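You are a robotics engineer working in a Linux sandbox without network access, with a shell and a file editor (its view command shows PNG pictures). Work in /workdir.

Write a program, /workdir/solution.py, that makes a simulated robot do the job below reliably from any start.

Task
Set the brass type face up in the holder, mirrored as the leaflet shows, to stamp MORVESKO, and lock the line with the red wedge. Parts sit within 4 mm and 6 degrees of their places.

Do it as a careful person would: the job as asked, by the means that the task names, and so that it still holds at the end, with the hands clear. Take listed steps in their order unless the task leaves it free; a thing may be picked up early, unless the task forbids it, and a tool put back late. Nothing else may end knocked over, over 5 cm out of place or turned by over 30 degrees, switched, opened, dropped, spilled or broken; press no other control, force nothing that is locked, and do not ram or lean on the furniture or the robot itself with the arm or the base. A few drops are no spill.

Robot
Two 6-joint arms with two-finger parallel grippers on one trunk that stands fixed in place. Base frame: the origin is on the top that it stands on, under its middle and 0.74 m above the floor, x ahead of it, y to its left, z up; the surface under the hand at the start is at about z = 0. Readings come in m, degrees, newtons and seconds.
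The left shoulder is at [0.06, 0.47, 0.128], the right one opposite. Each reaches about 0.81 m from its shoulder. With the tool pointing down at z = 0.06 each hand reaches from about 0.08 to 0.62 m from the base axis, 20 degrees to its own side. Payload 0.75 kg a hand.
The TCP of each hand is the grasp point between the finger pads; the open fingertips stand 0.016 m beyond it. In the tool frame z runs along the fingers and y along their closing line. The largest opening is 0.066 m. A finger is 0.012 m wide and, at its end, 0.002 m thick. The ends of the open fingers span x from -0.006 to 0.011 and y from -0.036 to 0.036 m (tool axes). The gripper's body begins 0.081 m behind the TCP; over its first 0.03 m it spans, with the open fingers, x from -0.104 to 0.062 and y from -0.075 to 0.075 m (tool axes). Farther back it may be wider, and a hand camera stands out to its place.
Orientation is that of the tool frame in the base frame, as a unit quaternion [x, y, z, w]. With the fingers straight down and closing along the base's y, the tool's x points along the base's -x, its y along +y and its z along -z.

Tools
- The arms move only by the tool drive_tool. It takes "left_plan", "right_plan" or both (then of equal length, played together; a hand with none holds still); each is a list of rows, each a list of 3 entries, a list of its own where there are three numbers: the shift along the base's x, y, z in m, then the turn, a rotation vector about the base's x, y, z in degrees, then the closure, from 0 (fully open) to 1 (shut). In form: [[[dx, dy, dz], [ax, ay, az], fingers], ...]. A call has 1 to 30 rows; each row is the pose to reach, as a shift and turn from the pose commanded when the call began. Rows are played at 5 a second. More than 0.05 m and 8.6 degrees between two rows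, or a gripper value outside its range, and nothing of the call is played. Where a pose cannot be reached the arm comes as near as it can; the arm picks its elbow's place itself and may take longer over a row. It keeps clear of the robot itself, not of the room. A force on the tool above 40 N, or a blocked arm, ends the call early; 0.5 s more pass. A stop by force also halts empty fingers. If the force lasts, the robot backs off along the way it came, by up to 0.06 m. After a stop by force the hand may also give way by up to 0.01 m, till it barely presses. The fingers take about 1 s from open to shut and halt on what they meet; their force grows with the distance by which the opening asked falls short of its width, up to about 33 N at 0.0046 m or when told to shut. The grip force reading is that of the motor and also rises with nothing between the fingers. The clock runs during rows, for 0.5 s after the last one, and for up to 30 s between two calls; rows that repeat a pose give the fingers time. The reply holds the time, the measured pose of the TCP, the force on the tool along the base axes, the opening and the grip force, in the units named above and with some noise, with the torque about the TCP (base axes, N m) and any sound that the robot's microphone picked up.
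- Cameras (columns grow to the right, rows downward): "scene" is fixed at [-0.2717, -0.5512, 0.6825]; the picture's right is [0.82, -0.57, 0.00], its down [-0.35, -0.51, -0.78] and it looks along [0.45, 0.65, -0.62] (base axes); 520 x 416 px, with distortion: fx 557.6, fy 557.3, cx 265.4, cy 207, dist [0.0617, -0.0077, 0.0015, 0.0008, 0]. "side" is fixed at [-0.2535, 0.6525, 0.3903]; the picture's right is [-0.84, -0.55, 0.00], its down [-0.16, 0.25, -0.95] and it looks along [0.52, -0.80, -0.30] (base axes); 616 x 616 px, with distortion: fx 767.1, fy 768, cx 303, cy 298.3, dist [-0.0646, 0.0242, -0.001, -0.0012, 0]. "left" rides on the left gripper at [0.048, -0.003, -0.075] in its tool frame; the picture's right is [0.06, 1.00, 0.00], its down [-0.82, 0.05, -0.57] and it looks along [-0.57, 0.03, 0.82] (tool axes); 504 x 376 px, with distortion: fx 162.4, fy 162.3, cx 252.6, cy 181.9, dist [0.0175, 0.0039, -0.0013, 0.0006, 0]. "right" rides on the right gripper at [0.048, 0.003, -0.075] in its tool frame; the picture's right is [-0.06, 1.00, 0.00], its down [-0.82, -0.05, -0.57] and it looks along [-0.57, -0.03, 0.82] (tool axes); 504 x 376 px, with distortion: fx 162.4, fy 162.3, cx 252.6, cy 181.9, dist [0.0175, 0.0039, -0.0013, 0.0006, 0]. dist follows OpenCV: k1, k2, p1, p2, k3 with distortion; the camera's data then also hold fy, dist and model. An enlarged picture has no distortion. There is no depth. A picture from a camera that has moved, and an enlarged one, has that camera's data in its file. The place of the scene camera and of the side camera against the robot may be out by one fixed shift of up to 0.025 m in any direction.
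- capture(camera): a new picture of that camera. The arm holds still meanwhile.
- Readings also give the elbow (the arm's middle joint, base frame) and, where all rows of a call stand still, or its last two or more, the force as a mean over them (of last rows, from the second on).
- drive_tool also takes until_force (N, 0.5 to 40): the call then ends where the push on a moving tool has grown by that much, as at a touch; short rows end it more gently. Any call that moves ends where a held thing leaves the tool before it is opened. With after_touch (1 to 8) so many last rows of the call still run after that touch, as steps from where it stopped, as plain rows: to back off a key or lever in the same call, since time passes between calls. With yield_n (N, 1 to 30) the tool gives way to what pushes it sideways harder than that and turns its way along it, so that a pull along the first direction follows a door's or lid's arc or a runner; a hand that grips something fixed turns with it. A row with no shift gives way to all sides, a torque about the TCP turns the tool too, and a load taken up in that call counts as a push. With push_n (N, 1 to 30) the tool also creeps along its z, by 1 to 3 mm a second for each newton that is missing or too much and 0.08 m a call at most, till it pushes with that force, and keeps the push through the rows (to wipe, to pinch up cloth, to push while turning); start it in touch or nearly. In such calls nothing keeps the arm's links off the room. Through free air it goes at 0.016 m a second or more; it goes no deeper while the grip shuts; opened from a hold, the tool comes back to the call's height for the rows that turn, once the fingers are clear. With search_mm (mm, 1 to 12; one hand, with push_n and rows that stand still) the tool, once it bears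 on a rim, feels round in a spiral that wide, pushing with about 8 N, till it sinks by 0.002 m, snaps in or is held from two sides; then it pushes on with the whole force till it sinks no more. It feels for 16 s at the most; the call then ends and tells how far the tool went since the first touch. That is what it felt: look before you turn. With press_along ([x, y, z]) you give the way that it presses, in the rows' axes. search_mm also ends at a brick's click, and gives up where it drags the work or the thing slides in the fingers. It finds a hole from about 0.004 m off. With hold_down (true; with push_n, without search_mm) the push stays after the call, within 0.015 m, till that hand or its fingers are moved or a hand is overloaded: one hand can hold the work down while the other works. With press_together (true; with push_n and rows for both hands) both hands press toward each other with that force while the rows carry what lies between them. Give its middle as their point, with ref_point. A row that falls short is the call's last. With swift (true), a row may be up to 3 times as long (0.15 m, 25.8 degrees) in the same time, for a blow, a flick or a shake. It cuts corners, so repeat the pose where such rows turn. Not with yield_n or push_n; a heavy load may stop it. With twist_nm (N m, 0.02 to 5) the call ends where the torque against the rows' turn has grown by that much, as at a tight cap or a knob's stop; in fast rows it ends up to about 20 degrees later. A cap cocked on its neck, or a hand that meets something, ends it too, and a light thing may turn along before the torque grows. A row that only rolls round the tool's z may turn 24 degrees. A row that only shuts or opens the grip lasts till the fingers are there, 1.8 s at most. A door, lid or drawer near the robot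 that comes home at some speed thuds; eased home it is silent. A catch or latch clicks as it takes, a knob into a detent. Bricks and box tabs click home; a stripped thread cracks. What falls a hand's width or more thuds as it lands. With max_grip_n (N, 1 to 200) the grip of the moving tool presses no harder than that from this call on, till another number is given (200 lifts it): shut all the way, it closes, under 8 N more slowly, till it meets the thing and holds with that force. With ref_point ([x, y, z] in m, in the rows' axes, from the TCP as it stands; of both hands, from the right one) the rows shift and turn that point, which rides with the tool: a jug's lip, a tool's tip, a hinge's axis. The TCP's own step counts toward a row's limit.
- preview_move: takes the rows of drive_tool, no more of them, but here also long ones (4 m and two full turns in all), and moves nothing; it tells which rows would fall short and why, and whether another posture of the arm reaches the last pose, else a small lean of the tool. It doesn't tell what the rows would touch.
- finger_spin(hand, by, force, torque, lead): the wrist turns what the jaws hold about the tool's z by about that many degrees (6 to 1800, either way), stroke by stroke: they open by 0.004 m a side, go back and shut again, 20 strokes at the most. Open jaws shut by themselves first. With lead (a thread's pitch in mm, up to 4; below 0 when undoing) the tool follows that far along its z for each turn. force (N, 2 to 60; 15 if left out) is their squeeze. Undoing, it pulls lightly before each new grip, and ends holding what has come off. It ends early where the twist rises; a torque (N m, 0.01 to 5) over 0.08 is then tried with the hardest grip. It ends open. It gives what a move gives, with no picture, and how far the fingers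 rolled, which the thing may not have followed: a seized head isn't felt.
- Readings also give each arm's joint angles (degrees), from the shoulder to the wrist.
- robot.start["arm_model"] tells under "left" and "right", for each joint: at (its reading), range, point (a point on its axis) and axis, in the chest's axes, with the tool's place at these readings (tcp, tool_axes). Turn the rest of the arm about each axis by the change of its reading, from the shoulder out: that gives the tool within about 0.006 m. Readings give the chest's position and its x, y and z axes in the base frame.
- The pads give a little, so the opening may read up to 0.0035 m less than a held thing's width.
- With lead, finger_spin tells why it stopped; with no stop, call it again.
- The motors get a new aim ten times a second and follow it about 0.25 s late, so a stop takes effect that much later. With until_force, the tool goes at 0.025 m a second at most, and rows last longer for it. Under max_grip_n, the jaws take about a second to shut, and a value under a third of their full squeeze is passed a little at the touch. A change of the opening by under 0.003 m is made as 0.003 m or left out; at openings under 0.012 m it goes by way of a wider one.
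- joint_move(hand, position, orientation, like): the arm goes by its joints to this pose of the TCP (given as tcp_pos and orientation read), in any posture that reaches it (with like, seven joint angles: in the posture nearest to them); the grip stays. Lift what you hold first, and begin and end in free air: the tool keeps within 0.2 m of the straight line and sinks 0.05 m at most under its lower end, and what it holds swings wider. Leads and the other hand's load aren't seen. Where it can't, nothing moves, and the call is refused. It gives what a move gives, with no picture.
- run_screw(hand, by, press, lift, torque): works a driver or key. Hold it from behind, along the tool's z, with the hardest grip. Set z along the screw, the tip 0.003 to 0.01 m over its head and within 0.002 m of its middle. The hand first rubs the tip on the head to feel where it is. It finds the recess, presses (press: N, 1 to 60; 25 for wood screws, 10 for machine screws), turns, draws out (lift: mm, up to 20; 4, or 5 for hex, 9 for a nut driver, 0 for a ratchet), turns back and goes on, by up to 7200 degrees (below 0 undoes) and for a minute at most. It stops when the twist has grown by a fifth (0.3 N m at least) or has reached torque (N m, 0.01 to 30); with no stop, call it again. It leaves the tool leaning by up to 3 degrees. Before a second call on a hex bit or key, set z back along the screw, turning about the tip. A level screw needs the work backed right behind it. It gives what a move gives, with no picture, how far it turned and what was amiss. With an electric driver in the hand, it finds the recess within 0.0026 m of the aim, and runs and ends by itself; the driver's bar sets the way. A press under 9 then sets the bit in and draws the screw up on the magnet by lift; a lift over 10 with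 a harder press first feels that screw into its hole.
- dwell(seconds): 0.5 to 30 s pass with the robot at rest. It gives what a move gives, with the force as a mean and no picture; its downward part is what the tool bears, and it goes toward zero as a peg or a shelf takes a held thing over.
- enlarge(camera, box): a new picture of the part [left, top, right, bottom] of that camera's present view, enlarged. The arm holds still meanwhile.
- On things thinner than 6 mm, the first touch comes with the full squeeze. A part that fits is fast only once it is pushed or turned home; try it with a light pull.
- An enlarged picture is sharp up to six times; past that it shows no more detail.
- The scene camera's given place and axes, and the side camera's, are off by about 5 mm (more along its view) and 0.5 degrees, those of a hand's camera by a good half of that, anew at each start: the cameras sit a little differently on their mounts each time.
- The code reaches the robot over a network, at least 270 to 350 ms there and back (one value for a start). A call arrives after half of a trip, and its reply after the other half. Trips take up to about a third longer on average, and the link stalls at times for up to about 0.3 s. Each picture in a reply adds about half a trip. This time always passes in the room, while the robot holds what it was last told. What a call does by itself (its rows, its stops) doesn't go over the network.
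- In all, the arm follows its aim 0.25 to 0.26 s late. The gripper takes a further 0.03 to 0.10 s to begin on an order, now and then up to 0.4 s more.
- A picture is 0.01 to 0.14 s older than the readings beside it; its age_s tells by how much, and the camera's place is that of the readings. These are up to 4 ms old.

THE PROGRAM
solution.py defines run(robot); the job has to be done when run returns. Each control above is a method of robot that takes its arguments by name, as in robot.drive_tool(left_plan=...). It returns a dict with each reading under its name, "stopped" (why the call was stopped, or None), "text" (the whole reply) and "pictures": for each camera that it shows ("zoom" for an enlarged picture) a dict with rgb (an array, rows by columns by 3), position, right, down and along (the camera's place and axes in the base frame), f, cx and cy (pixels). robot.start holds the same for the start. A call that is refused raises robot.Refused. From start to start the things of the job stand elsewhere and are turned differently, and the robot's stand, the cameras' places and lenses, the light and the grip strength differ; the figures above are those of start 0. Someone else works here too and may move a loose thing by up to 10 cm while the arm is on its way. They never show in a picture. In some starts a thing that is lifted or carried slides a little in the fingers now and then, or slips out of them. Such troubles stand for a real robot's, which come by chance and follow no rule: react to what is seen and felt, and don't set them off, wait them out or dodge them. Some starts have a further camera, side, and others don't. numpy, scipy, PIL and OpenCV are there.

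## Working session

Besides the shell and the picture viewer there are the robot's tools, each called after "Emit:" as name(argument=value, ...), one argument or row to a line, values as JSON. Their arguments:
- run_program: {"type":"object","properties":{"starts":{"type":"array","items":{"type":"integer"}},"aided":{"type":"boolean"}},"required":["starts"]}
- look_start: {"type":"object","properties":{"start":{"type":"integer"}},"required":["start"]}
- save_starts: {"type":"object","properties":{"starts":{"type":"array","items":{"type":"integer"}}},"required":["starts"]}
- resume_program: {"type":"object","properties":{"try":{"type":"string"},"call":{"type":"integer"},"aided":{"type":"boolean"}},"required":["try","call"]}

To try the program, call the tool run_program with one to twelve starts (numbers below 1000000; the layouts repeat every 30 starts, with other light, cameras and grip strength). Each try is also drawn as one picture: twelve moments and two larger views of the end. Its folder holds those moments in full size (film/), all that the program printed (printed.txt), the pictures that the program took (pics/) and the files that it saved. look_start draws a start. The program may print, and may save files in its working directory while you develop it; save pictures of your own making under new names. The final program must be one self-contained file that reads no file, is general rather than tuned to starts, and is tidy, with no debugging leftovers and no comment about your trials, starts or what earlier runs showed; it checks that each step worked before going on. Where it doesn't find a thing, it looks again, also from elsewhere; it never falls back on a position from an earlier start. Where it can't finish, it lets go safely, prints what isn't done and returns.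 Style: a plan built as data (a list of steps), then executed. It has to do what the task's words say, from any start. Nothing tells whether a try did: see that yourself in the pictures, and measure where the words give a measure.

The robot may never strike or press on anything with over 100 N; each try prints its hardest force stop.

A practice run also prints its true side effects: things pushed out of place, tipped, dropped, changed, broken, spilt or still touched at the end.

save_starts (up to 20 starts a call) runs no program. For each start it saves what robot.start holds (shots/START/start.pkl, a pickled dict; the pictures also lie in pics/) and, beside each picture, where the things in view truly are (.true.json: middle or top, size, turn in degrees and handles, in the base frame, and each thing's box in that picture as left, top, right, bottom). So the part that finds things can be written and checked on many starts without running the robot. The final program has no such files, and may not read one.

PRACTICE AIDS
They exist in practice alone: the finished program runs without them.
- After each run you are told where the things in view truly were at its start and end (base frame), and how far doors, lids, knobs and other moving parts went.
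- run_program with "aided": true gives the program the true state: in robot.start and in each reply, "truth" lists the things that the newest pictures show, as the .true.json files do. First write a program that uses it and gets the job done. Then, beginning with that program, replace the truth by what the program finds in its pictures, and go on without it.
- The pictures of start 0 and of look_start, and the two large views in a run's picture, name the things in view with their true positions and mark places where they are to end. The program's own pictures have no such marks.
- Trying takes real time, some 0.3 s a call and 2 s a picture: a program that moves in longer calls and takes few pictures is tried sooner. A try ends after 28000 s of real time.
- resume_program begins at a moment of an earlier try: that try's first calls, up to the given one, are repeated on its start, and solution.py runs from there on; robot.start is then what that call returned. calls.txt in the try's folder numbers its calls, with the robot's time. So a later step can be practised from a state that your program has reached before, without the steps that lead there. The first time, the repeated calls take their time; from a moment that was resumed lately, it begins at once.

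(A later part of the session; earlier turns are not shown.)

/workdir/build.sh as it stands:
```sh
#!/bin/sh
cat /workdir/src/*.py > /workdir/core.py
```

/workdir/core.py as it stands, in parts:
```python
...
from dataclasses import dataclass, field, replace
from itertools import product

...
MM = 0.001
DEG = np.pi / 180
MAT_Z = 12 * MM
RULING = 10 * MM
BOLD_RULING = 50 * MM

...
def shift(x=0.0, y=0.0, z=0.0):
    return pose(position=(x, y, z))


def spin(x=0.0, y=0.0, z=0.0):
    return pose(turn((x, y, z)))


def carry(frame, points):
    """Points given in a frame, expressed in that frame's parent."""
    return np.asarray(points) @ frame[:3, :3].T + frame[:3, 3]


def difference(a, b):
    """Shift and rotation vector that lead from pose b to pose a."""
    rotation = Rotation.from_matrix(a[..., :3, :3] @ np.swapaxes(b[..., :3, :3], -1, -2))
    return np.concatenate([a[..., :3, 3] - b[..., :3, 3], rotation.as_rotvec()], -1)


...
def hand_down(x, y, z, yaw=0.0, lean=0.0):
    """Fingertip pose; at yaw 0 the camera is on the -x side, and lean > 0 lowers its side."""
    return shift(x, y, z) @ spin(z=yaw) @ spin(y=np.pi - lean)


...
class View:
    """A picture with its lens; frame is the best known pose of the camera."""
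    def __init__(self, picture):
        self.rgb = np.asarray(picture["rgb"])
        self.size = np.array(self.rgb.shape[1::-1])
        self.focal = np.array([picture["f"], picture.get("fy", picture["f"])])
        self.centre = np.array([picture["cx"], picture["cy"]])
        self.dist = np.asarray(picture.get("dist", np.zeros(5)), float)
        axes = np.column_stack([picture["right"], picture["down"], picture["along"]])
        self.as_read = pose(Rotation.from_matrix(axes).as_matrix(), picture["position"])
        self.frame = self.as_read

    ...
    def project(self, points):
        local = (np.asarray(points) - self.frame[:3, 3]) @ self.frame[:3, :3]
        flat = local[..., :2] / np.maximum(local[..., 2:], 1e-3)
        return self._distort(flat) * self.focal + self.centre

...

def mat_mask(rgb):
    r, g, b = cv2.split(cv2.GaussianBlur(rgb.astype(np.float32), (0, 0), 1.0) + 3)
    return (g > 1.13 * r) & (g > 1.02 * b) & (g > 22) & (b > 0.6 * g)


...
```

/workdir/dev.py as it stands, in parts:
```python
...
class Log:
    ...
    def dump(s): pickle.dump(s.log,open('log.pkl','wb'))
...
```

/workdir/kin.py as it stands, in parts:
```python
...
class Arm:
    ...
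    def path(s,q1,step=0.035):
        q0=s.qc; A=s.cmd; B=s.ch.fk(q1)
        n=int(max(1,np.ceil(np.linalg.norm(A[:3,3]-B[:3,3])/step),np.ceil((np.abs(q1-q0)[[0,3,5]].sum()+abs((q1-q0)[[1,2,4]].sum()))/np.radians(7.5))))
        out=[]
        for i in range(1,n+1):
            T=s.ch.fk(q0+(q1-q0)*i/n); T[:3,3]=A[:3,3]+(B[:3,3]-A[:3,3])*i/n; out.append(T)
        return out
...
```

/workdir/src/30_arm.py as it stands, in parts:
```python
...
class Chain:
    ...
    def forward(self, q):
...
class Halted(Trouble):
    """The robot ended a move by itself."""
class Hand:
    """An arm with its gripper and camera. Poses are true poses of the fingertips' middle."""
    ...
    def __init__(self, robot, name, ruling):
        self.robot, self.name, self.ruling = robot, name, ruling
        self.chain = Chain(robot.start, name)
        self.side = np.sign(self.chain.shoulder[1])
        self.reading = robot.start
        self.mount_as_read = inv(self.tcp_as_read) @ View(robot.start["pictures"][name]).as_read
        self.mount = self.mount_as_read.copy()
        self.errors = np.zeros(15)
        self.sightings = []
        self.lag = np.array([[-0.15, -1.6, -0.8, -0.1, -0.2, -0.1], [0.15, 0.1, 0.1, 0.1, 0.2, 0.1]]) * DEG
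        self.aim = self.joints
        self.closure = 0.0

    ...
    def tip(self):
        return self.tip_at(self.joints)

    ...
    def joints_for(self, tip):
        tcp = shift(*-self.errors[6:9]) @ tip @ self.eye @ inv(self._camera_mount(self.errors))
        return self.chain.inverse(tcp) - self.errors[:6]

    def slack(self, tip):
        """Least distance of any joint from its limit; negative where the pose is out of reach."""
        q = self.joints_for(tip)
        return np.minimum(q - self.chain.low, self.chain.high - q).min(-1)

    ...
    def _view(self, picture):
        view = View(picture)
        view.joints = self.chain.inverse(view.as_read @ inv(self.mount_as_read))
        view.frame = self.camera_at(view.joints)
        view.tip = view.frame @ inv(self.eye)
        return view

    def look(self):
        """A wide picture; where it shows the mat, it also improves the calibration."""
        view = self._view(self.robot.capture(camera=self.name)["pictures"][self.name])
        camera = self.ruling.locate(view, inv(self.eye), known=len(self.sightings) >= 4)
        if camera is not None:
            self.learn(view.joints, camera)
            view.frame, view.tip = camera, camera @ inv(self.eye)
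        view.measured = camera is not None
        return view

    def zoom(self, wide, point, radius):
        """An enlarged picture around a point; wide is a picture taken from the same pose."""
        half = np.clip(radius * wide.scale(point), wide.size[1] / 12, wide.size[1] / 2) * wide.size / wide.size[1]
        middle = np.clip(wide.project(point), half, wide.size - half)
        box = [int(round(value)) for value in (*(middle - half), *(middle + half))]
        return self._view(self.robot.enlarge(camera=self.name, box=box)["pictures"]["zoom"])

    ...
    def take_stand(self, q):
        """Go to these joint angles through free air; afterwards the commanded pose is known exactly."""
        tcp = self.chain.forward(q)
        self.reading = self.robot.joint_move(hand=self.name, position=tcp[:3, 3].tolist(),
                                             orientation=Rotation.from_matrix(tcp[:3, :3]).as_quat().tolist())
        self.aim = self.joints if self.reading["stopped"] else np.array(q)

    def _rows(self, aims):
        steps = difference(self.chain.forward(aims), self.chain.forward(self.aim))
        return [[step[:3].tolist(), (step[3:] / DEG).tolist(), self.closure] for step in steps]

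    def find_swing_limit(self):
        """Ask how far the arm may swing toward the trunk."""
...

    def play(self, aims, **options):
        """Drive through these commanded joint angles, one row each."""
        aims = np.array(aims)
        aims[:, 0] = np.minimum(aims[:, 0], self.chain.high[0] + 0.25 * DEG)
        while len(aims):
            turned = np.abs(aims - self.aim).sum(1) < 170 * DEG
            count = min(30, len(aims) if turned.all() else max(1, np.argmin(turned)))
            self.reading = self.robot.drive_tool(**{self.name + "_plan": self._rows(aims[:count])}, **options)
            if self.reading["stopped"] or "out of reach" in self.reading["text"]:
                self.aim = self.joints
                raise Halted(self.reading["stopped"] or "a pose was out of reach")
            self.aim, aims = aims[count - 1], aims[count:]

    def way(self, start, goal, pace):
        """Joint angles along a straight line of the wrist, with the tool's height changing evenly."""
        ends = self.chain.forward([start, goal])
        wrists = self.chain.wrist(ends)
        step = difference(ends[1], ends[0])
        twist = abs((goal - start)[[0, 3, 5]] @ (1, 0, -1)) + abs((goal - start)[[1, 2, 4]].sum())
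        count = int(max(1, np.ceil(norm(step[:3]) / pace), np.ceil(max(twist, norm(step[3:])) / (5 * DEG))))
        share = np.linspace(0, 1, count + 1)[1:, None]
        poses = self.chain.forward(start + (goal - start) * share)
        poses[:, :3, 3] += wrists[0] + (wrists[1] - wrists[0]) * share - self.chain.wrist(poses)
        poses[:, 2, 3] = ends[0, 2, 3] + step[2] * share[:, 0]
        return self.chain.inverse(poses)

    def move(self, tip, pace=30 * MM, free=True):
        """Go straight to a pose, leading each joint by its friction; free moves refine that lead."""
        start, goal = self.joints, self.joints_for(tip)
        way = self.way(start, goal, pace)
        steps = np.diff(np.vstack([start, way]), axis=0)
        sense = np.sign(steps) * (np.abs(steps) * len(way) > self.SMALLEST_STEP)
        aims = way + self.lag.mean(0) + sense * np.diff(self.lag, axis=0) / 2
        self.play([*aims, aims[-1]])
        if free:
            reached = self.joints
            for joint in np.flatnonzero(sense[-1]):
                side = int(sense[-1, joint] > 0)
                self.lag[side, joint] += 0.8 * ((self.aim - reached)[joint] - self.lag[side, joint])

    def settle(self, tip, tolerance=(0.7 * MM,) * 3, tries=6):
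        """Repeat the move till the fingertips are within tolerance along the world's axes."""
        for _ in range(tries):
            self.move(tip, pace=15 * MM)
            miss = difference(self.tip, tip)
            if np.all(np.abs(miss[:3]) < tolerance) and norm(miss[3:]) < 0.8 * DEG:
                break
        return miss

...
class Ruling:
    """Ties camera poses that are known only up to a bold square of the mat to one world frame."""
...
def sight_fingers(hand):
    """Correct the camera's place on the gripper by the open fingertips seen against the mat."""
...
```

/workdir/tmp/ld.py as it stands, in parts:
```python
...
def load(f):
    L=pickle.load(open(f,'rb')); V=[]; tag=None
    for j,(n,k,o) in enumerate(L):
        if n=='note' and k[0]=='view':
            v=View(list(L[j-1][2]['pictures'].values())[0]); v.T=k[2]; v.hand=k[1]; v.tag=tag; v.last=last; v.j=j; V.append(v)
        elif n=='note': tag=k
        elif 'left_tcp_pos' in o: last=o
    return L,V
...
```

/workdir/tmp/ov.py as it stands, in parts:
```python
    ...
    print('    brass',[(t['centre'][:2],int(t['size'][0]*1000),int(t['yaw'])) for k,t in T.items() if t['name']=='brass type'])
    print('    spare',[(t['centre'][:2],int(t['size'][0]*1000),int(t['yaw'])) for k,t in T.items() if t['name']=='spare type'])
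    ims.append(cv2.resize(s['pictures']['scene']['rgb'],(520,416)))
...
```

```bash
cd /workdir && head -62 runs/010_start4/printed.txt | cut -c1-170; python - <<'EOF'
import pickle
L=pickle.load(open('runs/010_start4/log.pkl','rb'))
keys=set()
for n,k,o in L:
    keys|=set(o.keys())
    for l in o.get('text','').split('\n'):
        if l and not l.startswith(('t:','left_','right_','chest','left joints','right joints','truth')): keys.add(l[:80])
print([k for k in keys if 'preview' not in k][:40])
EOF
```

```text
76.28125000000001
76.28125000000001
fingers True [ 41.82  -1.83 -93.46]
fingers True [ 47.61   2.87 -92.07]
pick left [ 0.05 -0.42 -0.04] [ 0.11 -0.18 -0.14] [-0.1   0.05 -0.55] 0.0173 19.8
pick right [ 0.41  0.01 -1.27] [0.27 1.31 3.84] [0.26 1.16 2.93] 0.0173 20.0
   hover [-0.02  0.05 -0.03] [-1.4, -2.8, 0.7] 0.0173
   in [0.62 0.4  0.83] [1.3, 0.8, 2.7] 0.0173
   slid [ 0.83 -0.3   3.03] [4.7, 9.6, -3.7] 0.0173
   down [ 0.7  -0.32 -1.81] [2.7, 1.4, 4.9] 0.0173
   open [-0.48 -0.42 -3.68] [0.9, -0.9, 2.1] 0.0283
  truth [([0.221, -0.093, 0.036], -90.0, 0)] -0.0928
pick left [0.15 0.62 0.31] [ 0.31 -0.55 -0.09] [ 0.22 -0.54 -0.39] 0.0173 19.7
pick right [ 0.08 -0.16 -0.42] [-0.13  0.34 -0.01] [-0.67  0.36 -0.38] 0.0173 20.1
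   hover [-0.36 -0.59 -0.65] [-2.9, -6.4, -0.2] 0.0173
   in [ 0.78 -0.25  0.88] [0.9, 0.6, 2.3] 0.0173
   slid [ 0.95 -0.34  1.63] [3.1, 10.0, -2.3] 0.0173
   down [ 0.8  -0.26 -1.95] [1.5, 0.7, 3.0] 0.0173
   open [-1.05 -1.63 -3.27] [-1.7, -4.7, 1.1] 0.0283
  truth [([0.221, -0.075, 0.036], -90.0, 0)] -0.0747
pick left [-0.24  0.19 -0.04] [-0.62  0.71 -0.18] [ 0.3  0.7 -1.1] 0.017 20.0
pick right [-0.09  0.13 -0.55] [0.77 0.88 0.85] [0.42 0.85 0.46] 0.017 20.8
   hover [ 0.33 -0.68 -0.41] [1.2, 0.2, 3.3] 0.017
   in [ 0.98  0.38 -0.05] [-0.1, 0.7, 3.3] 0.017
   slid [0.91 0.02 2.15] [4.3, 10.5, -1.8] 0.017
   down [ 0.71 -0.3  -1.86] [1.4, 2.5, 2.6] 0.017
   open [-0.96 -0.37 -3.36] [-0.8, -0.8, 0.8] 0.028
  truth [([0.221, -0.059, 0.036], -90.0, 0)] -0.0586
pick right [-0.27  0.15  0.16] [ 0.28 -0.09  0.31] [ 0.13  0.1  -0.09] 0.0173 20.1
   hover [ 0.39 -0.38 -0.01] [-2.4, -5.7, -2.4] 0.0173
   in [1.29 1.28 3.28] [0.6, 0.3, 3.2] 0.0173
   slid [ 0.8  -0.02 -3.33] [2.2, 10.3, -1.4] 0.0173
   down [ 1.1   0.74 -1.74] [2.3, 5.7, -0.7] 0.0173
   open [ 1.11  0.4  -2.66] [2.3, 5.5, -0.1] 0.0283
  truth [([0.221, -0.042, 0.036], -90.0, 0)] -0.0431
pick right [ 0.1  -0.44  0.03] [ 0.    0.8  -0.19] [-0.03  0.7  -2.41] 0.017 19.6
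   hover [ 0.11 -0.17  0.03] [1.8, 5.4, 0.8] 0.017
   in [ 0.85 -0.74  1.03] [0.9, 1.2, 2.4] 0.017
   slid [0.62 1.54 0.04] [4.7, 15.4, -4.1] 0.017
   down [ 0.67  1.38 -0.25] [2.3, 5.6, 3.8] 0.017
   open [ 0.47 -0.18 -1.35] [-0.4, 0.3, 4.5] 0.028
  truth [([0.221, -0.028, 0.036], -91.0, 0)] -0.0285
pick right [-0.21 -0.33 -0.22] [0.22 0.61 0.25] [ 0.22  0.78 -0.05] 0.017 20.2
   hover [0.57 0.33 0.01] [3.2, 9.1, -1.1] 0.017
   in [0.59 0.44 0.31] [0.3, 0.6, 2.5] 0.017
   slid [ 0.64  0.48 -1.56] [3.0, 11.8, -2.4] 0.017
   down [ 0.8   0.79 -1.47] [-1.1, -2.1, 5.2] 0.017
   open [ 0.81  0.06 -3.73] [0.7, 0.6, 3.1] 0.028
  truth [([0.221, -0.015, 0.036], -90.0, 0)] -0.0149
pick left [-0.8   0.89  0.07] [-0.22  0.39 -0.21] [ 0.06  0.71 -1.32] 0.017 19.9
   hover [-0.22  0.8  -0.13] [1.5, -0.7, 1.5] 0.017
   in [ 0.5  -0.85 -0.24] [0.6, -1.5, 2.9] 0.017
   slid [ 1.14 -0.05 -3.69] [-3.7, 11.4, -0.3] 0.017
   down [ 0.89 -0.07 -2.32] [3.9, -9.9, -1.5] 0.017
   open [ 0.88  0.03 -2.12] [-1.9, 3.1, -0.3] 0.028
  truth [([0.221, 0.0, 0.036], -90.0, 0)] -0.0001
pick right [0.5  0.85 0.09] [ 0.03 -0.05  0.04] [-0.05 -0.45 -0.36] 0.0173 19.3
   hover [-0.11  0.   -0.16] [0.1, 0.9, 2.6] 0.0173
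   in [ 0.94 -0.13 -0.28] [0.3, 1.0, 2.0] 0.0173
   slid [ 0.61 -0.28 -3.39] [5.2, 16.1, -0.5] 0.0173
   down [ 0.68 -0.07 -1.59] [2.3, 9.0, 7.3] 0.0173
   open [-0.57 -0.59 -3.07] [1.6, 4.0, 3.8] 0.028
['right_gripper_force', 'pictures', 'arm_model', '2.87 times; it has an f, cx and cy of its own', '3.98 times; it has an f, cx and cy of its own', 'left_gripper_force', "left joints allow a turn about the tool's z of", '5.05 times; it has an f, cx and cy of its own', '4.95 times; it has an f, cx and cy of its own', 'right_elbow', 'right_ft_torque', '4.72 times; it has an f, cx and cy of its own', 't', 'right_tcp_pos', 'chest axes', 'right_gripper_width', '2.84 times; it has an f, cx and cy of its own', 'left_orientation', '4.85 times; it has an f, cx and cy of its own', 'right_orientation', 'right hand would fall short', "right hand would fall short: row 2 (row 2: the arm would meet the robot's body; ", 'left_ft_torque', 'truth', '3.89 times; it has an f, cx and cy of its own', "right joints allow a turn about the tool's z of", 'left_joint angles', 'left_elbow', 'every row is in reach', '4.77 times; it has an f, cx and cy of its own', 'text', 'left hand would fall short', '4.81 times; it has an f, cx and cy of its own', 'left_mean force', '4.68 times; it has an f, cx and cy of its own', 'left_force', 'left_tcp_pos', 'right_force', 'taken', '5.15 times; it has an f, cx and cy of its own']
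```

View /workdir/runs/010_start4/film.png

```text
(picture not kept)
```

```bash
cd /workdir && cat > tmp/ld.py <<'EOF'
import sys; sys.path.insert(0,'/workdir')
from core import *
import pickle
np.set_printoptions(precision=2,suppress=True,linewidth=200)
def load(f):
    L=pickle.load(open(f if f.endswith('pkl') else f'/workdir/runs/{f}/log.pkl','rb')); V=[]
    for j,(n,k,o) in enumerate(L):
        if 'left_tcp_pos' in o: last=o
        if n=='note' and k[0]=='view':
            src=L[j-1][2] if 'pictures' in L[j-1][2] else L[j-2][2]
            v=View(list(src['pictures'].values())[0]); v.frame=k[2]; v.hand=k[1]; v.tag=k[3]; v.extra=k[4:]; v.last=last; v.j=j; v.truth=src.get('truth'); v.wide=bool(v.dist.any()); V.append(v)
    return L,V
def rect(v,F,half,res):
    hx,hy=np.broadcast_to(half,2); X,Y=np.meshgrid(np.arange(-hx,hx,res),np.arange(hy,-hy,-res))
    px=v.project(carry(F,np.stack([X,Y,0*X],-1))).astype(np.float32)
    return cv2.remap(v.rgb,px[...,0],px[...,1],cv2.INTER_CUBIC)
def tile(ims,n,size=None):
    ims=[cv2.resize(i,size,interpolation=cv2.INTER_AREA) if size else i for i in ims]
    while len(ims)%n: ims.append(ims[0]*0)
    return np.vstack([np.hstack(ims[i:i+n]) for i in range(0,len(ims),n)])[...,::-1]
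EOF
cd tmp && python - <<'EOF'
from ld import *
L,V=load('010_start4')
a=[v.rgb for v in V if not v.wide and v.tag.startswith('held')]; b=[v.rgb for v in V if not v.wide and v.tag.startswith('set')]
cv2.imwrite('a.png',tile([a[0],a[3],a[6],a[8],b[0],b[3],b[6],b[8]],4,(400,298)))
print([(v.tag,v.extra[0]) for v in V if v.wide and not v.extra[0]])
EOF
```

```text
[]
```

View /workdir/tmp/a.png

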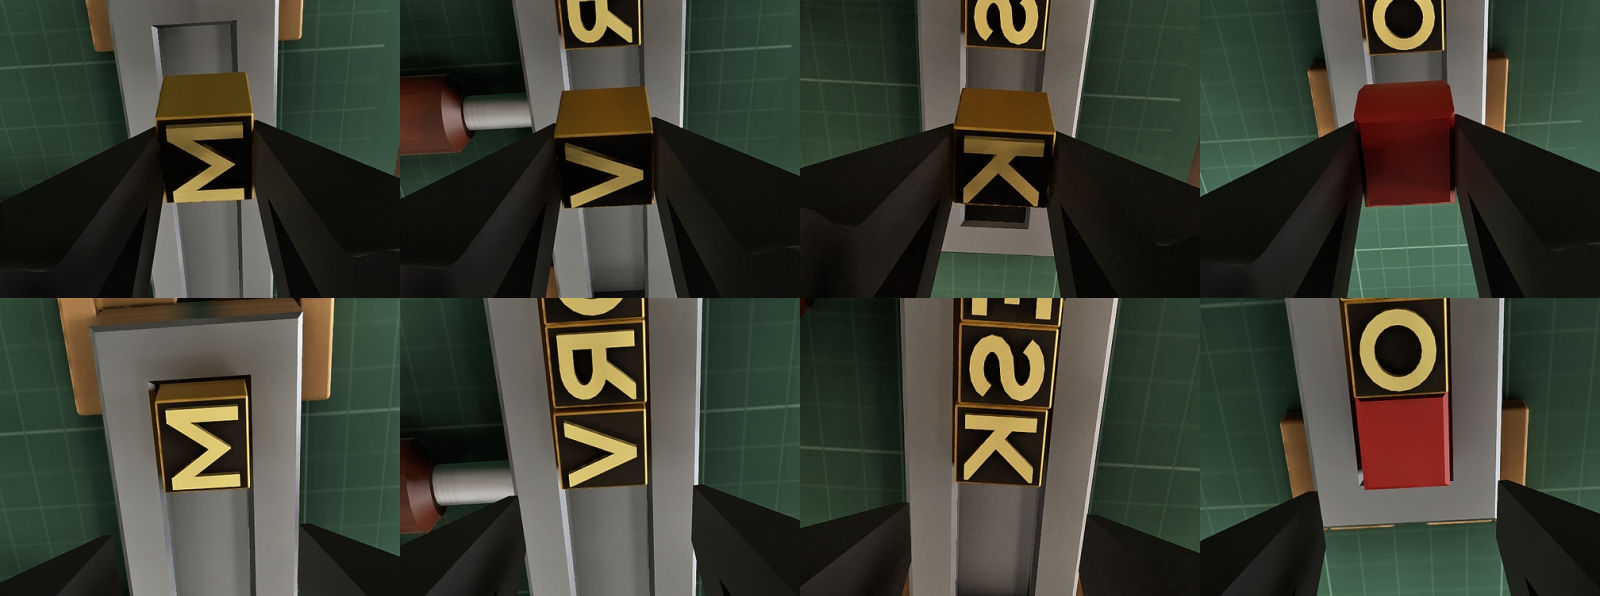

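```bash
cd /workdir && python - <<'EOF'
import json,glob,numpy as np
for i in range(30):
    T={}
    for f in glob.glob(f'shots/{i}/pics/*.true.json'):
        d=json.load(open(f)); d=d if isinstance(d,list) else d.get('things',d)
        for t in d: T[(t['name'],tuple(t['centre']))]=t
    T=list(T.values()); b=[t for t in T if t['name']=='foil type board'][0]['centre']; P=np.array([t['centre'] for t in T if t['name'] in('brass type','locking wedge')])
    odd=[(t['name'][:5],t['centre'],t['yaw'],t['tilt']) for t in T if t['name'] in('brass type','locking wedge') and (t['tilt'] or t['centre'][2]<0.02)]
    print(i,b[:2],len(P),P[:,0].min(),P[:,0].max(),P[:,1].min(),P[:,1].max(),odd)
EOF
cd tmp && python - <<'EOF'
from ld import *
ims=[cv2.imread(f'../shots/{i}/pics/000_right.png')[...,::-1] for i in range(30)]
cv2.imwrite('a.png',tile(ims,6,(252,188)))
EOF
```

```text
0 [0.226, 0.022] 9 0.118 0.318 -0.296 0.222 []
1 [0.226, -0.028] 9 0.082 0.324 -0.34 0.275 [('brass', [0.082, 0.105, 0.009], 103.0, 90)]
2 [0.276, -0.028] 9 0.13 0.386 -0.358 0.275 [('brass', [0.13, -0.167, 0.009], -80.0, 90)]
3 [0.326, 0.022] 9 0.208 0.427 -0.295 0.242 []
4 [0.276, -0.028] 9 0.211 0.383 -0.331 0.257 []
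5 [0.326, -0.078] 9 0.232 0.427 -0.362 0.224 []
6 [0.276, -0.028] 9 0.185 0.387 -0.354 0.292 []
7 [0.326, -0.028] 9 0.176 0.429 -0.367 0.26 [('brass', [0.176, 0.169, 0.01], 173.0, 90), ('locki', [0.192, -0.189, 0.009], 90.0, 90)]
8 [0.326, 0.022] 9 0.181 0.43 -0.317 0.153 [('brass', [0.181, 0.115, 0.009], -90.0, 90)]
9 [0.326, -0.078] 9 0.212 0.437 -0.383 0.245 []
10 [0.326, -0.078] 9 0.184 0.421 -0.382 0.26 [('brass', [0.184, 0.113, 0.01], -116.0, 90)]
11 [0.276, -0.028] 9 0.16 0.374 -0.358 0.243 []
12 [0.276, -0.028] 9 0.225 0.38 -0.311 0.289 []
13 [0.276, -0.028] 9 0.164 0.384 -0.347 0.23 []
14 [0.226, -0.028] 9 0.126 0.305 -0.345 0.26 []
15 [0.326, -0.028] 9 0.211 0.438 -0.347 0.262 []
16 [0.226, 0.022] 9 0.121 0.329 -0.289 0.167 []
17 [0.326, 0.022] 9 0.177 0.425 -0.282 0.202 [('brass', [0.18, 0.202, 0.009], 68.0, 90), ('brass', [0.177, -0.282, 0.007], -119.0, 90)]
18 [0.326, 0.022] 9 0.18 0.422 -0.278 0.225 [('brass', [0.19, 0.146, 0.016], -142.0, 28), ('brass', [0.18, 0.203, 0.009], -100.0, 90), ('brass', [0.182, -0.168, 0.008], 79.0, 90)]
19 [0.276, -0.028] 9 0.16 0.384 -0.39 0.273 [('brass', [0.215, -0.39, 0.009], 173.0, 90)]
20 [0.276, -0.028] 9 0.189 0.364 -0.349 0.215 []
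21 [0.276, -0.028] 9 0.172 0.381 -0.326 0.262 []
22 [0.326, -0.078] 9 0.223 0.437 -0.331 0.235 []
23 [0.326, -0.078] 9 0.225 0.43 -0.386 0.241 []
24 [0.276, 0.022] 9 0.127 0.372 -0.288 0.247 [('brass', [0.127, -0.073, 0.007], 0.0, 90), ('locki', [0.133, -0.152, 0.009], -121.0, 90)]
25 [0.276, 0.022] 9 0.157 0.371 -0.313 0.266 []
26 [0.326, 0.022] 9 0.182 0.432 -0.267 0.272 [('brass', [0.182, -0.185, 0.009], 80.0, 90)]
27 [0.276, -0.028] 9 0.178 0.386 -0.329 0.296 []
28 [0.326, -0.028] 9 0.193 0.437 -0.284 0.182 [('brass', [0.193, 0.182, 0.012], -91.0, 0)]
29 [0.326, -0.078] 9 0.178 0.434 -0.41 0.24 [('brass', [0.178, -0.242, 0.009], 83.0, 90)]
```

View /workdir/tmp/a.png

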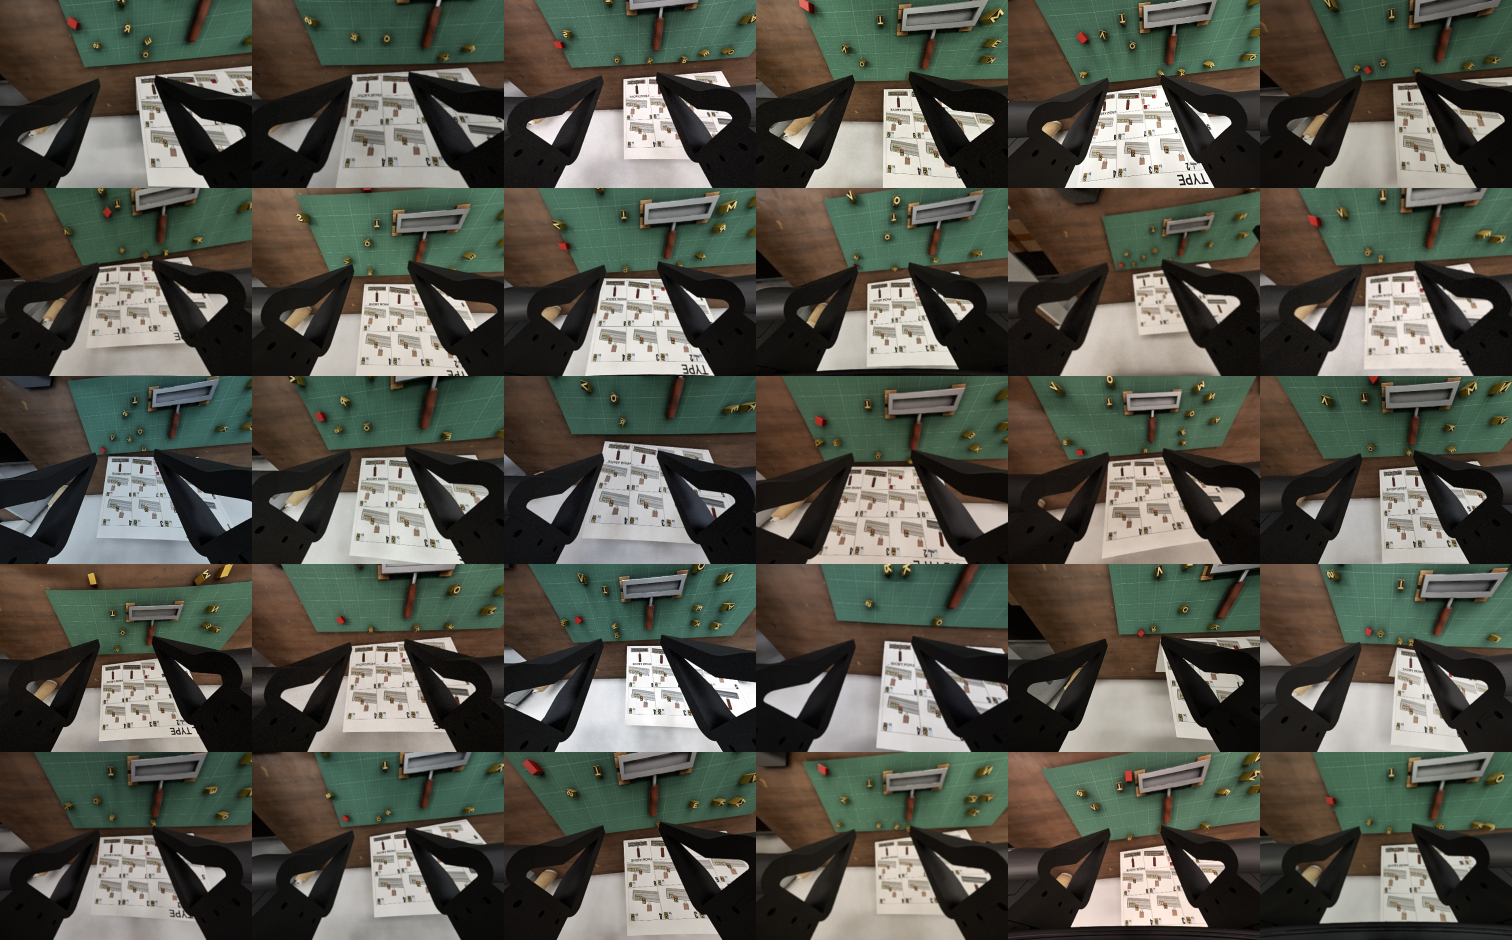

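```bash
cd /workdir && python - <<'EOF'
s=open('src/30_arm.py').read()
old=s[s.index("    def play(self, aims"):s.index("    def way(self")]
new='''    def play(self, targets, **options):
        """Drive through these commanded joint angles, a row each unless a step is too long."""
        aims = [self.aim]
        for target in np.minimum(targets, self.chain.high + (0.25 * DEG, 1, 1, 1, 1, 1)):
            step = difference(*self.chain.forward([target, aims[-1]]))
            count = int(max(norm(step[:3]) / (40 * MM), norm(step[3:]) / (7.5 * DEG))) + 1
            aims += list(np.linspace(aims[-1], target, count + 1)[1:])
        aims = np.array(aims[1:])
        while len(aims):
            too_far = np.append(np.abs(aims - self.aim)[:30].sum(1) > 170 * DEG, True)
            count = max(1, np.argmax(too_far))
            self.reading = self.robot.drive_tool(**{self.name + "_plan": self._rows(aims[:count])}, **options)
            if self.reading["stopped"] or "out of reach" in self.reading["text"]:
                self.aim, self.aim_known = self.joints, False
                raise Halted(self.reading["stopped"] or "a pose was out of reach")
            self.aim, aims = aims[count - 1], aims[count:]

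'''
s=s.replace(old,new)
old=s[s.index("    def move(self, tip"):s.index("    def settle(")]
new='''    def move(self, *tips, pace=30 * MM, free=True):
        """Go straight from pose to pose, leading each joint by its friction; free moves refine that lead."""
        start, aims = self.joints, []
        for goal in map(self.joints_for, tips):
            way = self.way(start, goal, pace)
            steps = np.diff(np.vstack([start, way]), axis=0)
            sense = np.sign(steps) * (np.abs(steps) * len(way) > self.SMALLEST_STEP)
            led = way + self.lag.mean(0) + sense * np.diff(self.lag, axis=0) / 2
            start, aims = goal, [*aims, *led, led[-1]]
        self.play(aims)
        if free:
            trailing = self.aim - self.joints
            for joint in np.flatnonzero(sense[-1]):
                side = int(sense[-1, joint] > 0)
                self.lag[side, joint] += 0.8 * (trailing[joint] - self.lag[side, joint])

'''
s=s.replace(old,new)
s=s.replace("""        self.aim = self.joints if self.reading["stopped"] else np.array(q)
""","""        self.aim_known = not self.reading["stopped"]
        self.aim = np.array(q) if self.aim_known else self.joints
""")
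s=s.replace("""        self.aim = self.joints
        self.closure""","""        self.aim, self.aim_known = self.joints, False
        self.closure""")
# colour balance
s=s.replace("""        view = View(picture)
        view.joints""","""        view = View(picture)
        if view.dist.any():
            self.tints += mat_tint(view.rgb)
        if self.tints:
            view.rgb = view.rgb * (MAT_TINT / np.median(self.tints, 0)).astype(np.float32)
        view.joints""")
s=s.replace("""        self.sightings = []
""","""        self.sightings, self.tints = [], []
""")
s=s.replace("""        view.measured = camera is not None
""","""        view.measured = camera is not None
""")
open('src/30_arm.py','w').write(s)
s=open('src/20_camera.py').read()
s=s.replace('''def mat_mask(rgb):''','''def mat_tint(rgb):
    """The mat's colour in this picture relative to its green, as a list of one or none."""
    pixels = cv2.blur(rgb.astype(np.float32), (5, 5))[::4, ::4].reshape(-1, 3) + 1
    r, g, b = pixels.T
    mat = pixels[(g > 1.18 * r) & (g > 30) & (b > 0.5 * g) & (b < 1.25 * g)]
    return [np.median(mat / mat[:, 1:2], 0)] if len(mat) > 0.08 * len(pixels) else []


def mat_mask(rgb):''')
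s=s.replace('''self.rgb = np.asarray(picture["rgb"])''','''self.rgb = np.asarray(picture["rgb"], np.float32)''')
open('src/20_camera.py','w').write(s)
s=open('src/10_geometry.py').read()
s=s.replace("RULING = 10 * MM\n","MAT_TINT = np.array([0.62, 1.0, 0.75])\nRULING = 10 * MM\n")
open('src/10_geometry.py','w').write(s)
EOF
cat > src/50_room.py <<'EOF'
# ---------------------------------------------------------------------------- room to move

def ring(x0, x1, y0, y1, z, spacing):
    """Points around a rectangle."""
    xs, ys = (np.linspace(a, b, int(np.ceil((b - a) / spacing)) + 1) for a, b in ((x0, x1), (y0, y1)))
    return [(x, y, z) for x, y in product(xs, ys) if x in (xs[0], xs[-1]) or y in (ys[0], ys[-1])]


@lru_cache
def gripper_points(opening):
    """Points on the gripper in the fingertip frame, and the distance that each is to keep from things."""
    gap, finger = opening / MM / 2, []
    for up in (0, 3, 6, 9, 12, 16, 20, 25, 32, 40, 50, 62, 76):
        spread = min(up, 55)
        finger += ring(-5 - 0.34 * spread, 5 + 0.17 * spread, gap, gap + 2.5 + 0.52 * spread, -up, 3 + up / 6)
    body = [point for up in (97, 125, 160) for point in ring(-38, 38, -75, 75, -up, 14)]
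    body += [point for up in (97, 125, 160) for point in ring(-107, -38, -32, 32, -up, 14)]
    body += [point for up in (84, 105, 130) for point in ring(30, 62, -22, 22, -up, 14)]
    body += [point for up in (190, 220, 250) for point in ring(-40, 40, -45, 45, -up, 30)]
    points = np.vstack([finger, np.array(finger) * (1, -1, 1), body]) * MM
    return points, 1.2 * MM - 0.06 * points[:, 2]


def clearance(boxes, tips, opening, load=None):
    """Least spare distance between the gripper at these poses and the boxes (frame, half sizes)."""
    points, margins = gripper_points(round(opening, 3))
    if load is not None:
        points, margins = np.vstack([points, load]), np.append(margins, [3 * MM] * len(load))
    tips = np.reshape(tips, (-1, 4, 4))
    world = points @ np.swapaxes(tips[:, :3, :3], 1, 2) + tips[:, None, :3, 3]
    least = np.inf
    for frame, half in boxes:
        beyond = np.abs((world - frame[:3, 3]) @ frame[:3, :3]) - half
        distance = norm(np.maximum(beyond, 0), axis=-1) + np.minimum(beyond.max(-1), 0)
        least = min(least, (distance - margins).min())
    return least


EOF
sed -i 's/^from itertools import product/from functools import lru_cache\nfrom itertools import product/' src/10_geometry.py
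./build.sh; cat > solution.py <<'EOF'
import sys; sys.path.insert(0,'/workdir')
from dev import Log
from core import *
import time
np.set_printoptions(precision=2,suppress=True,linewidth=200)
def run(robot):
    rb=Log(robot); t0=time.time()
    ruling=Ruling(); ruling.origin=np.array([0.046,0.012])
    H={h:Hand(rb,h,ruling) for h in ('left','right')}
    seen={}
    def upd():
        for n,k,o in rb.log:
            for t in o.get('truth',[]): seen[(t['name'],tuple(t['centre']))]=t
    def note(h,v,tag): rb.note('view',h.name,v.frame,tag,getattr(v,'measured',None),h.eye,MAT_TINT/np.median(h.tints,0),h.opening)
    def park(h): h.move(hand_down(0.27,h.side*0.45,0.2,-h.side*0.5))
    try:
        for h in H.values(): h.take_stand(h.joints_for(hand_down(0.27,h.side*0.45,0.2,-h.side*0.5))); h.find_swing_limit()
        upd(); tr={t['name']:t for t in seen.values()}
        lf=tr.get('foil type leaflet'); 
        for h in H.values():
            for y,lean in ((0.33,-15),(0.24,0),(0.13,0),(0.02,0)):
                h.move(hand_down(0.24,h.side*y,0.11,-h.side*np.pi/2,lean*DEG)); v=h.look(); note(h,v,('survey',)); upd()
                for t in list(seen.values()):
                    if t['name'] in('brass type','locking wedge','spare type') and not t.get('done'):
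                        px=v.project(np.array(t['centre']))
                        if 20<px[0]<484 and 15<px[1]<135 and not any(norm(np.subtract(t['centre'],d))<0.01 for d in H.setdefault('done',[]) if 0) if 0 else (20<px[0]<484 and 15<px[1]<140):
                            note(h,h.zoom(v,np.array(t['centre']),0.025),('piece',t))
            h.move(hand_down(0.27,h.side*0.15,0.08,-h.side*np.pi/2)); ok=sight_fingers(h); print(h.name,'fingers',ok,h.eye[:3,3]/MM,np.median(h.tints,0))
            if h.name=='left':
                for cam in ('side','scene'):
                    if cam in robot.start['pictures']:
                        c=View(robot.start['pictures'][cam]).project(h.tip[:3,3]+[0,0,0.09]); rb.note('gripper',h.tip); rb.enlarge(camera=cam,box=[int(max(0,c[0]-130)),int(max(0,c[1]-120)),int(min(500,c[0]+130)),int(min(410,c[1]+120))]) if 30<c[0]<480 and 30<c[1]<380 else None
            odd=[t for t in seen.values() if t['name'] in('brass type','locking wedge') and (t['tilt'] or t['centre'][2]<0.02 or t['name']=='locking wedge') and t['centre'][1]*h.side>0]
            for t in odd:
                p=np.array(t['centre'])
                for b in (10,100,190,280):
                    eye=p+0.15*np.array([0.65*np.cos(b*DEG),0.65*np.sin(b*DEG),1]); best=None
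                    for yaw,lean in product(range(0,360,30),(0,-15,15)):
                        T=hand_down(0,0,0,yaw*DEG,lean*DEG); T[:3,3]=eye-T[:3,:3]@h.eye[:3,3]
                        v.frame=T@h.eye; px=v.project(p)
                        if not(40<px[0]<464 and 25<px[1]<125) or h.slack(T)<0: continue
                        boxes=[(shift(0,0,0.2),np.array([0.045,0.045,0.2]))]
                        if lf: boxes.append((shift(lf['centre'][0]-0.11)@spin(y=27*DEG)@shift(0.05),np.array([0.05,1,0.3])))
                        if clearance(boxes,T,0.066)<0.005: continue
                        c=np.abs(h.joints_for(T)-h.joints).sum()+abs(lean)/20
                        if best is None or c<best[0]: best=(c,T)
                    if best:
                        up=lambda T:shift(z=max(0,0.12-T[2,3]))@T
                        h.move(up(h.tip),up(best[1]),best[1]); v=h.look(); note(h,v,('wide',t)); note(h,h.zoom(v,p,0.025),('around',t))
            h.move(shift(z=0.05)@h.tip); park(h)
    finally:
        rb.dump(); print('real',time.time()-t0)
EOF
python - <<'EOF'
s=open('/workdir/solution.py').read()
s=s.replace("if 20<px[0]<484 and 15<px[1]<135 and not any(norm(np.subtract(t['centre'],d))<0.01 for d in H.setdefault('done',[]) if 0) if 0 else (20<px[0]<484 and 15<px[1]<140):","if 20<px[0]<484 and 15<px[1]<140:")
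open('/workdir/solution.py','w').write(s)
EOF
```

```text
(no output)
```

Emit:
run_program(
  starts=[1,18,12],
  aided=true,
)

```text
start 1: the program ran to its end; ended at 94 s after 77 calls; force stops 0; side effects: none; picture: runs/011_start1/film.png
truly, at the start (base frame, m): brass type middle [0.082, 0.105, 0.009], turned 103.0 degrees; brass type middle [0.242, 0.275, 0.024], turned -74.0 degrees; brass type middle [0.266, -0.235, 0.024], turned -26.0 degrees; brass type middle [0.131, -0.324, 0.024], turned -106.0 degrees; brass type middle [0.303, 0.099, 0.024], turned 133.0 degrees; brass type middle [0.234, -0.34, 0.024], turned -19.0 degrees; brass type middle [0.324, 0.037, 0.024], turned 35.0 degrees; brass type middle [0.271, -0.145, 0.024], turned -73.0 degrees; locking wedge middle [0.144, -0.216, 0.022], turned -39.0 degrees; foil type leaflet middle [0.473, -0.055, 0.133], turned -88.0 degrees; spare type middle [0.238, 0.216, 0.024], turned -90.0 degrees; spare type middle [0.168, -0.168, 0.024], turned -90.0 degrees; spare type middle [0.168, 0.164, 0.024], turned -90.0 degrees; foil type board middle [0.226, -0.028, 0.01], turned -90.0 degrees; foil type holder middle [0.224, -0.028, 0.024], turned -90.0 degrees
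truly, at the end (base frame, m): brass type middle [0.082, 0.105, 0.009], turned 103.0 degrees; brass type middle [0.242, 0.275, 0.024], turned -74.0 degrees; brass type middle [0.266, -0.235, 0.024], turned -26.0 degrees; brass type middle [0.131, -0.324, 0.024], turned -106.0 degrees; brass type middle [0.303, 0.099, 0.024], turned 133.0 degrees; brass type middle [0.234, -0.34, 0.024], turned -19.0 degrees; brass type middle [0.324, 0.037, 0.024], turned 35.0 degrees; brass type middle [0.271, -0.145, 0.024], turned -73.0 degrees; locking wedge middle [0.144, -0.216, 0.022], turned -39.0 degrees; spare type middle [0.238, 0.216, 0.024], turned -90.0 degrees; spare type middle [0.168, -0.168, 0.024], turned -90.0 degrees; spare type middle [0.168, 0.164, 0.024], turned -90.0 degrees; waxed thread cone middle [0.566, -0.608, 0.064], turned 40.0 degrees
left fingers True [ 48.6   -1.5  -89.62] [0.67 1.   0.83]
right fingers True [ 42.09   1.31 -87.55] [0.66 1.   0.81]
real 145.53414106369019

start 18: the program crashed; ended at 57 s after 55 calls; force stops 0; side effects: none; picture: runs/011_start18/film.png
truly, at the start (base frame, m): brass type middle [0.19, 0.146, 0.016], turned -142.0 degrees; brass type middle [0.18, 0.203, 0.009], turned -100.0 degrees; brass type middle [0.41, -0.116, 0.024], turned 50.0 degrees; brass type middle [0.182, -0.168, 0.008], turned 79.0 degrees; brass type middle [0.322, 0.225, 0.024], turned 41.0 degrees; brass type middle [0.417, -0.243, 0.024], turned -157.0 degrees; brass type middle [0.422, 0.064, 0.024], turned 161.0 degrees; brass type middle [0.335, -0.088, 0.024], turned -79.0 degrees; locking wedge middle [0.409, -0.278, 0.022], turned -83.0 degrees; spare type middle [0.268, -0.118, 0.024], turned -90.0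 degrees; foil type holder middle [0.324, 0.022, 0.024], turned -90.0 degrees; spare type middle [0.268, 0.214, 0.024], turned -90.0 degrees; foil type board middle [0.326, 0.022, 0.01], turned -90.0 degrees; spare type middle [0.338, 0.266, 0.024], turned -90.0 degrees; foil type leaflet middle [0.594, 0.011, 0.133], turned -83.0 degrees
truly, at the end (base frame, m): brass type middle [0.19, 0.146, 0.016], turned -142.0 degrees; brass type middle [0.18, 0.203, 0.009], turned -100.0 degrees; brass type middle [0.41, -0.116, 0.024], turned 50.0 degrees; brass type middle [0.182, -0.168, 0.008], turned 79.0 degrees; brass type middle [0.322, 0.225, 0.024], turned 41.0 degrees; brass type middle [0.417, -0.243, 0.024], turned -157.0 degrees; brass type middle [0.422, 0.064, 0.024], turned 161.0 degrees; brass type middle [0.335, -0.088, 0.024], turned -79.0 degrees; locking wedge middle [0.409, -0.278, 0.022], turned -83.0 degrees; foil type holder middle [0.324, 0.022, 0.024], turned -90.0 degrees; spare type middle [0.268, 0.214, 0.024], turned -90.0 degrees; foil type board middle [0.326, 0.022, 0.01], turned -90.0 degrees; spare type middle [0.338, 0.266, 0.024], turned -90.0 degrees; spare type middle [0.268, -0.118, 0.024], turned -90.0 degrees; waxed thread cone middle [0.666, -0.558, 0.064], turned 40.0 degrees; foil type leaflet middle [0.594, 0.011, 0.133], turned -83.0 degrees
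left fingers False [ 44.04  -2.97 -91.39] [0.67 1.   0.83]
real 88.17957139015198
Traceback (most recent call last):
  File "solution.py", line 50, in run
    h.move(shift(z=0.05)@h.tip); park(h)
    ~~~~~~^^^^^^^^^^^^^^^^^^^^^
  File "/workdir/core.py", line 490, in move
    self.play(aims)
    ~~~~~~~~~^^^^^^
  File "/workdir/core.py", line 465, in play
    raise Halted(self.reading["stopped"] or "a pose was out of reach")
core.Halted: a pose was out of reach

start 12: the program ran to its end; ended at 76 s after 67 calls; force stops 0; side effects: none; picture: runs/011_start12/film.png
truly, at the start (base frame, m): brass type middle [0.333, 0.224, 0.024], turned -47.0 degrees; brass type middle [0.225, 0.289, 0.024], turned -83.0 degrees; brass type middle [0.334, -0.192, 0.024], turned -47.0 degrees; brass type middle [0.324, -0.259, 0.024], turned 67.0 degrees; brass type middle [0.38, -0.135, 0.024], turned -9.0 degrees; brass type middle [0.25, -0.201, 0.024], turned -21.0 degrees; brass type middle [0.33, 0.14, 0.024], turned 167.0 degrees; brass type middle [0.309, -0.151, 0.024], turned 37.0 degrees; locking wedge middle [0.372, -0.311, 0.022], turned -47.0 degrees; spare type middle [0.218, 0.164, 0.024], turned -90.0 degrees; spare type middle [0.218, -0.168, 0.024], turned -90.0 degrees; foil type holder middle [0.274, -0.028, 0.024], turned -90.0 degrees; spare type middle [0.288, 0.216, 0.024], turned -90.0 degrees; foil type board middle [0.276, -0.028, 0.01], turned -90.0 degrees; foil type leaflet middle [0.527, -0.097, 0.133], turned -95.0 degrees
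truly, at the end (base frame, m): brass type middle [0.333, 0.224, 0.024], turned -47.0 degrees; brass type middle [0.225, 0.289, 0.024], turned -83.0 degrees; brass type middle [0.334, -0.192, 0.024], turned -47.0 degrees; brass type middle [0.324, -0.259, 0.024], turned 67.0 degrees; brass type middle [0.38, -0.135, 0.024], turned -9.0 degrees; brass type middle [0.25, -0.201, 0.024], turned -21.0 degrees; brass type middle [0.33, 0.14, 0.024], turned 167.0 degrees; brass type middle [0.309, -0.151, 0.024], turned 37.0 degrees; locking wedge middle [0.372, -0.311, 0.022], turned -47.0 degrees; spare type middle [0.288, 0.216, 0.024], turned -90.0 degrees; spare type middle [0.218, -0.168, 0.024], turned -90.0 degrees; spare type middle [0.218, 0.164, 0.024], turned -90.0 degrees; beeswax tin middle [0.606, 0.532, 0.025], turned -75.0 degrees; waxed thread cone middle [0.616, -0.608, 0.064], turned 40.0 degrees
left fingers True [ 46.92  -4.36 -91.26] [0.65 1.   0.92]
right fingers True [ 41.89   4.21 -84.5 ] [0.6  1.   0.93]
real 119.61910915374756
```

```bash
cd /workdir/tmp && python - <<'EOF'
from ld import *
L,V=load('011_start18')
n,k,o=L[-1]; print([l for l in o['text'].split('\n') if 'reach' in l or 'angles' in l or 'tcp' in l]); print(k)
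print([o['left_joint angles'] for n,k,o in L if 'left_tcp_pos' in o][-3:])
ims=[]
for f in ('011_start1','011_start18'):
    L,V=load(f)
    ims+=[v.rgb.astype(np.uint8) for v in V if v.tag[0]=='around']
    print([v.extra[0] for v in V if v.wide])
cv2.imwrite('a.png',tile(ims,5,(320,239)))
ims=[]
for f in ('011_start1','011_start18','011_start12'):
    L,V=load(f)
    for j,(n,k,o) in enumerate(L):
        if n=='enlarge' and k['camera'] in('side','scene'):
            v=View(o['pictures']['zoom']); tip=L[j-1][1][1]; im=v.rgb.astype(np.uint8).copy()
            im=(255*(im/255.)**0.6).astype(np.uint8)
            for p in v.project(carry(tip,gripper_points(0.066)[0])): cv2.circle(im,tuple(int(x) for x in p),1,(255,0,0),-1)
            ims.append(im)
cv2.imwrite('b.png',tile(ims,3,(500,460)))
EOF
```

```text
['left_tcp_pos: [0.1432, 0.1011, 0.0963]', 'left_joint angles: [76.6, 8.4, 0.0, 105.2, 1.5, 66.2, -103.2]', "left hand out of reach, approached as far as the arm can: row 1 (row 1: the arm would meet the robot's body; short by 0.011 m and 1.0 degrees)", 'right_tcp_pos: [0.2712, -0.4487, 0.2128]', 'right_joint angles: [5.8, -27.5, 0.0, 119.2, 0.0, 88.8, -22.7]']
{'left_plan': [[[8.154779036817494e-06, -0.0035742290959731027, 0.03819153061160685], [-1.7226895785747374, -0.5349552969243979, -0.3748843977148612], 0.0], [[-0.0004478708986607738, -0.002456835444552885, 0.06335511356756249], [-1.7363836789337332, -0.4894737943900163, -0.5154494160489113], 0.0], [[-0.0004478708986607738, -0.002456835444552885, 0.06335511356756249], [-1.7363836789337332, -0.4894737943900163, -0.5154494160489113], 0.0]]}
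[[73.2, -28.0, 0.0, 144.7, 1.6, 61.8, -106.8], [76.5, 9.7, 0.0, 106.8, 1.5, 62.7, -103.3], [76.6, 8.4, 0.0, 105.2, 1.5, 66.2, -103.2]]
[True, True, True, True, True, True, True, True, True, True, True, True, True, True]
[True, True, True, True, True, False, False, False, False, False]
```

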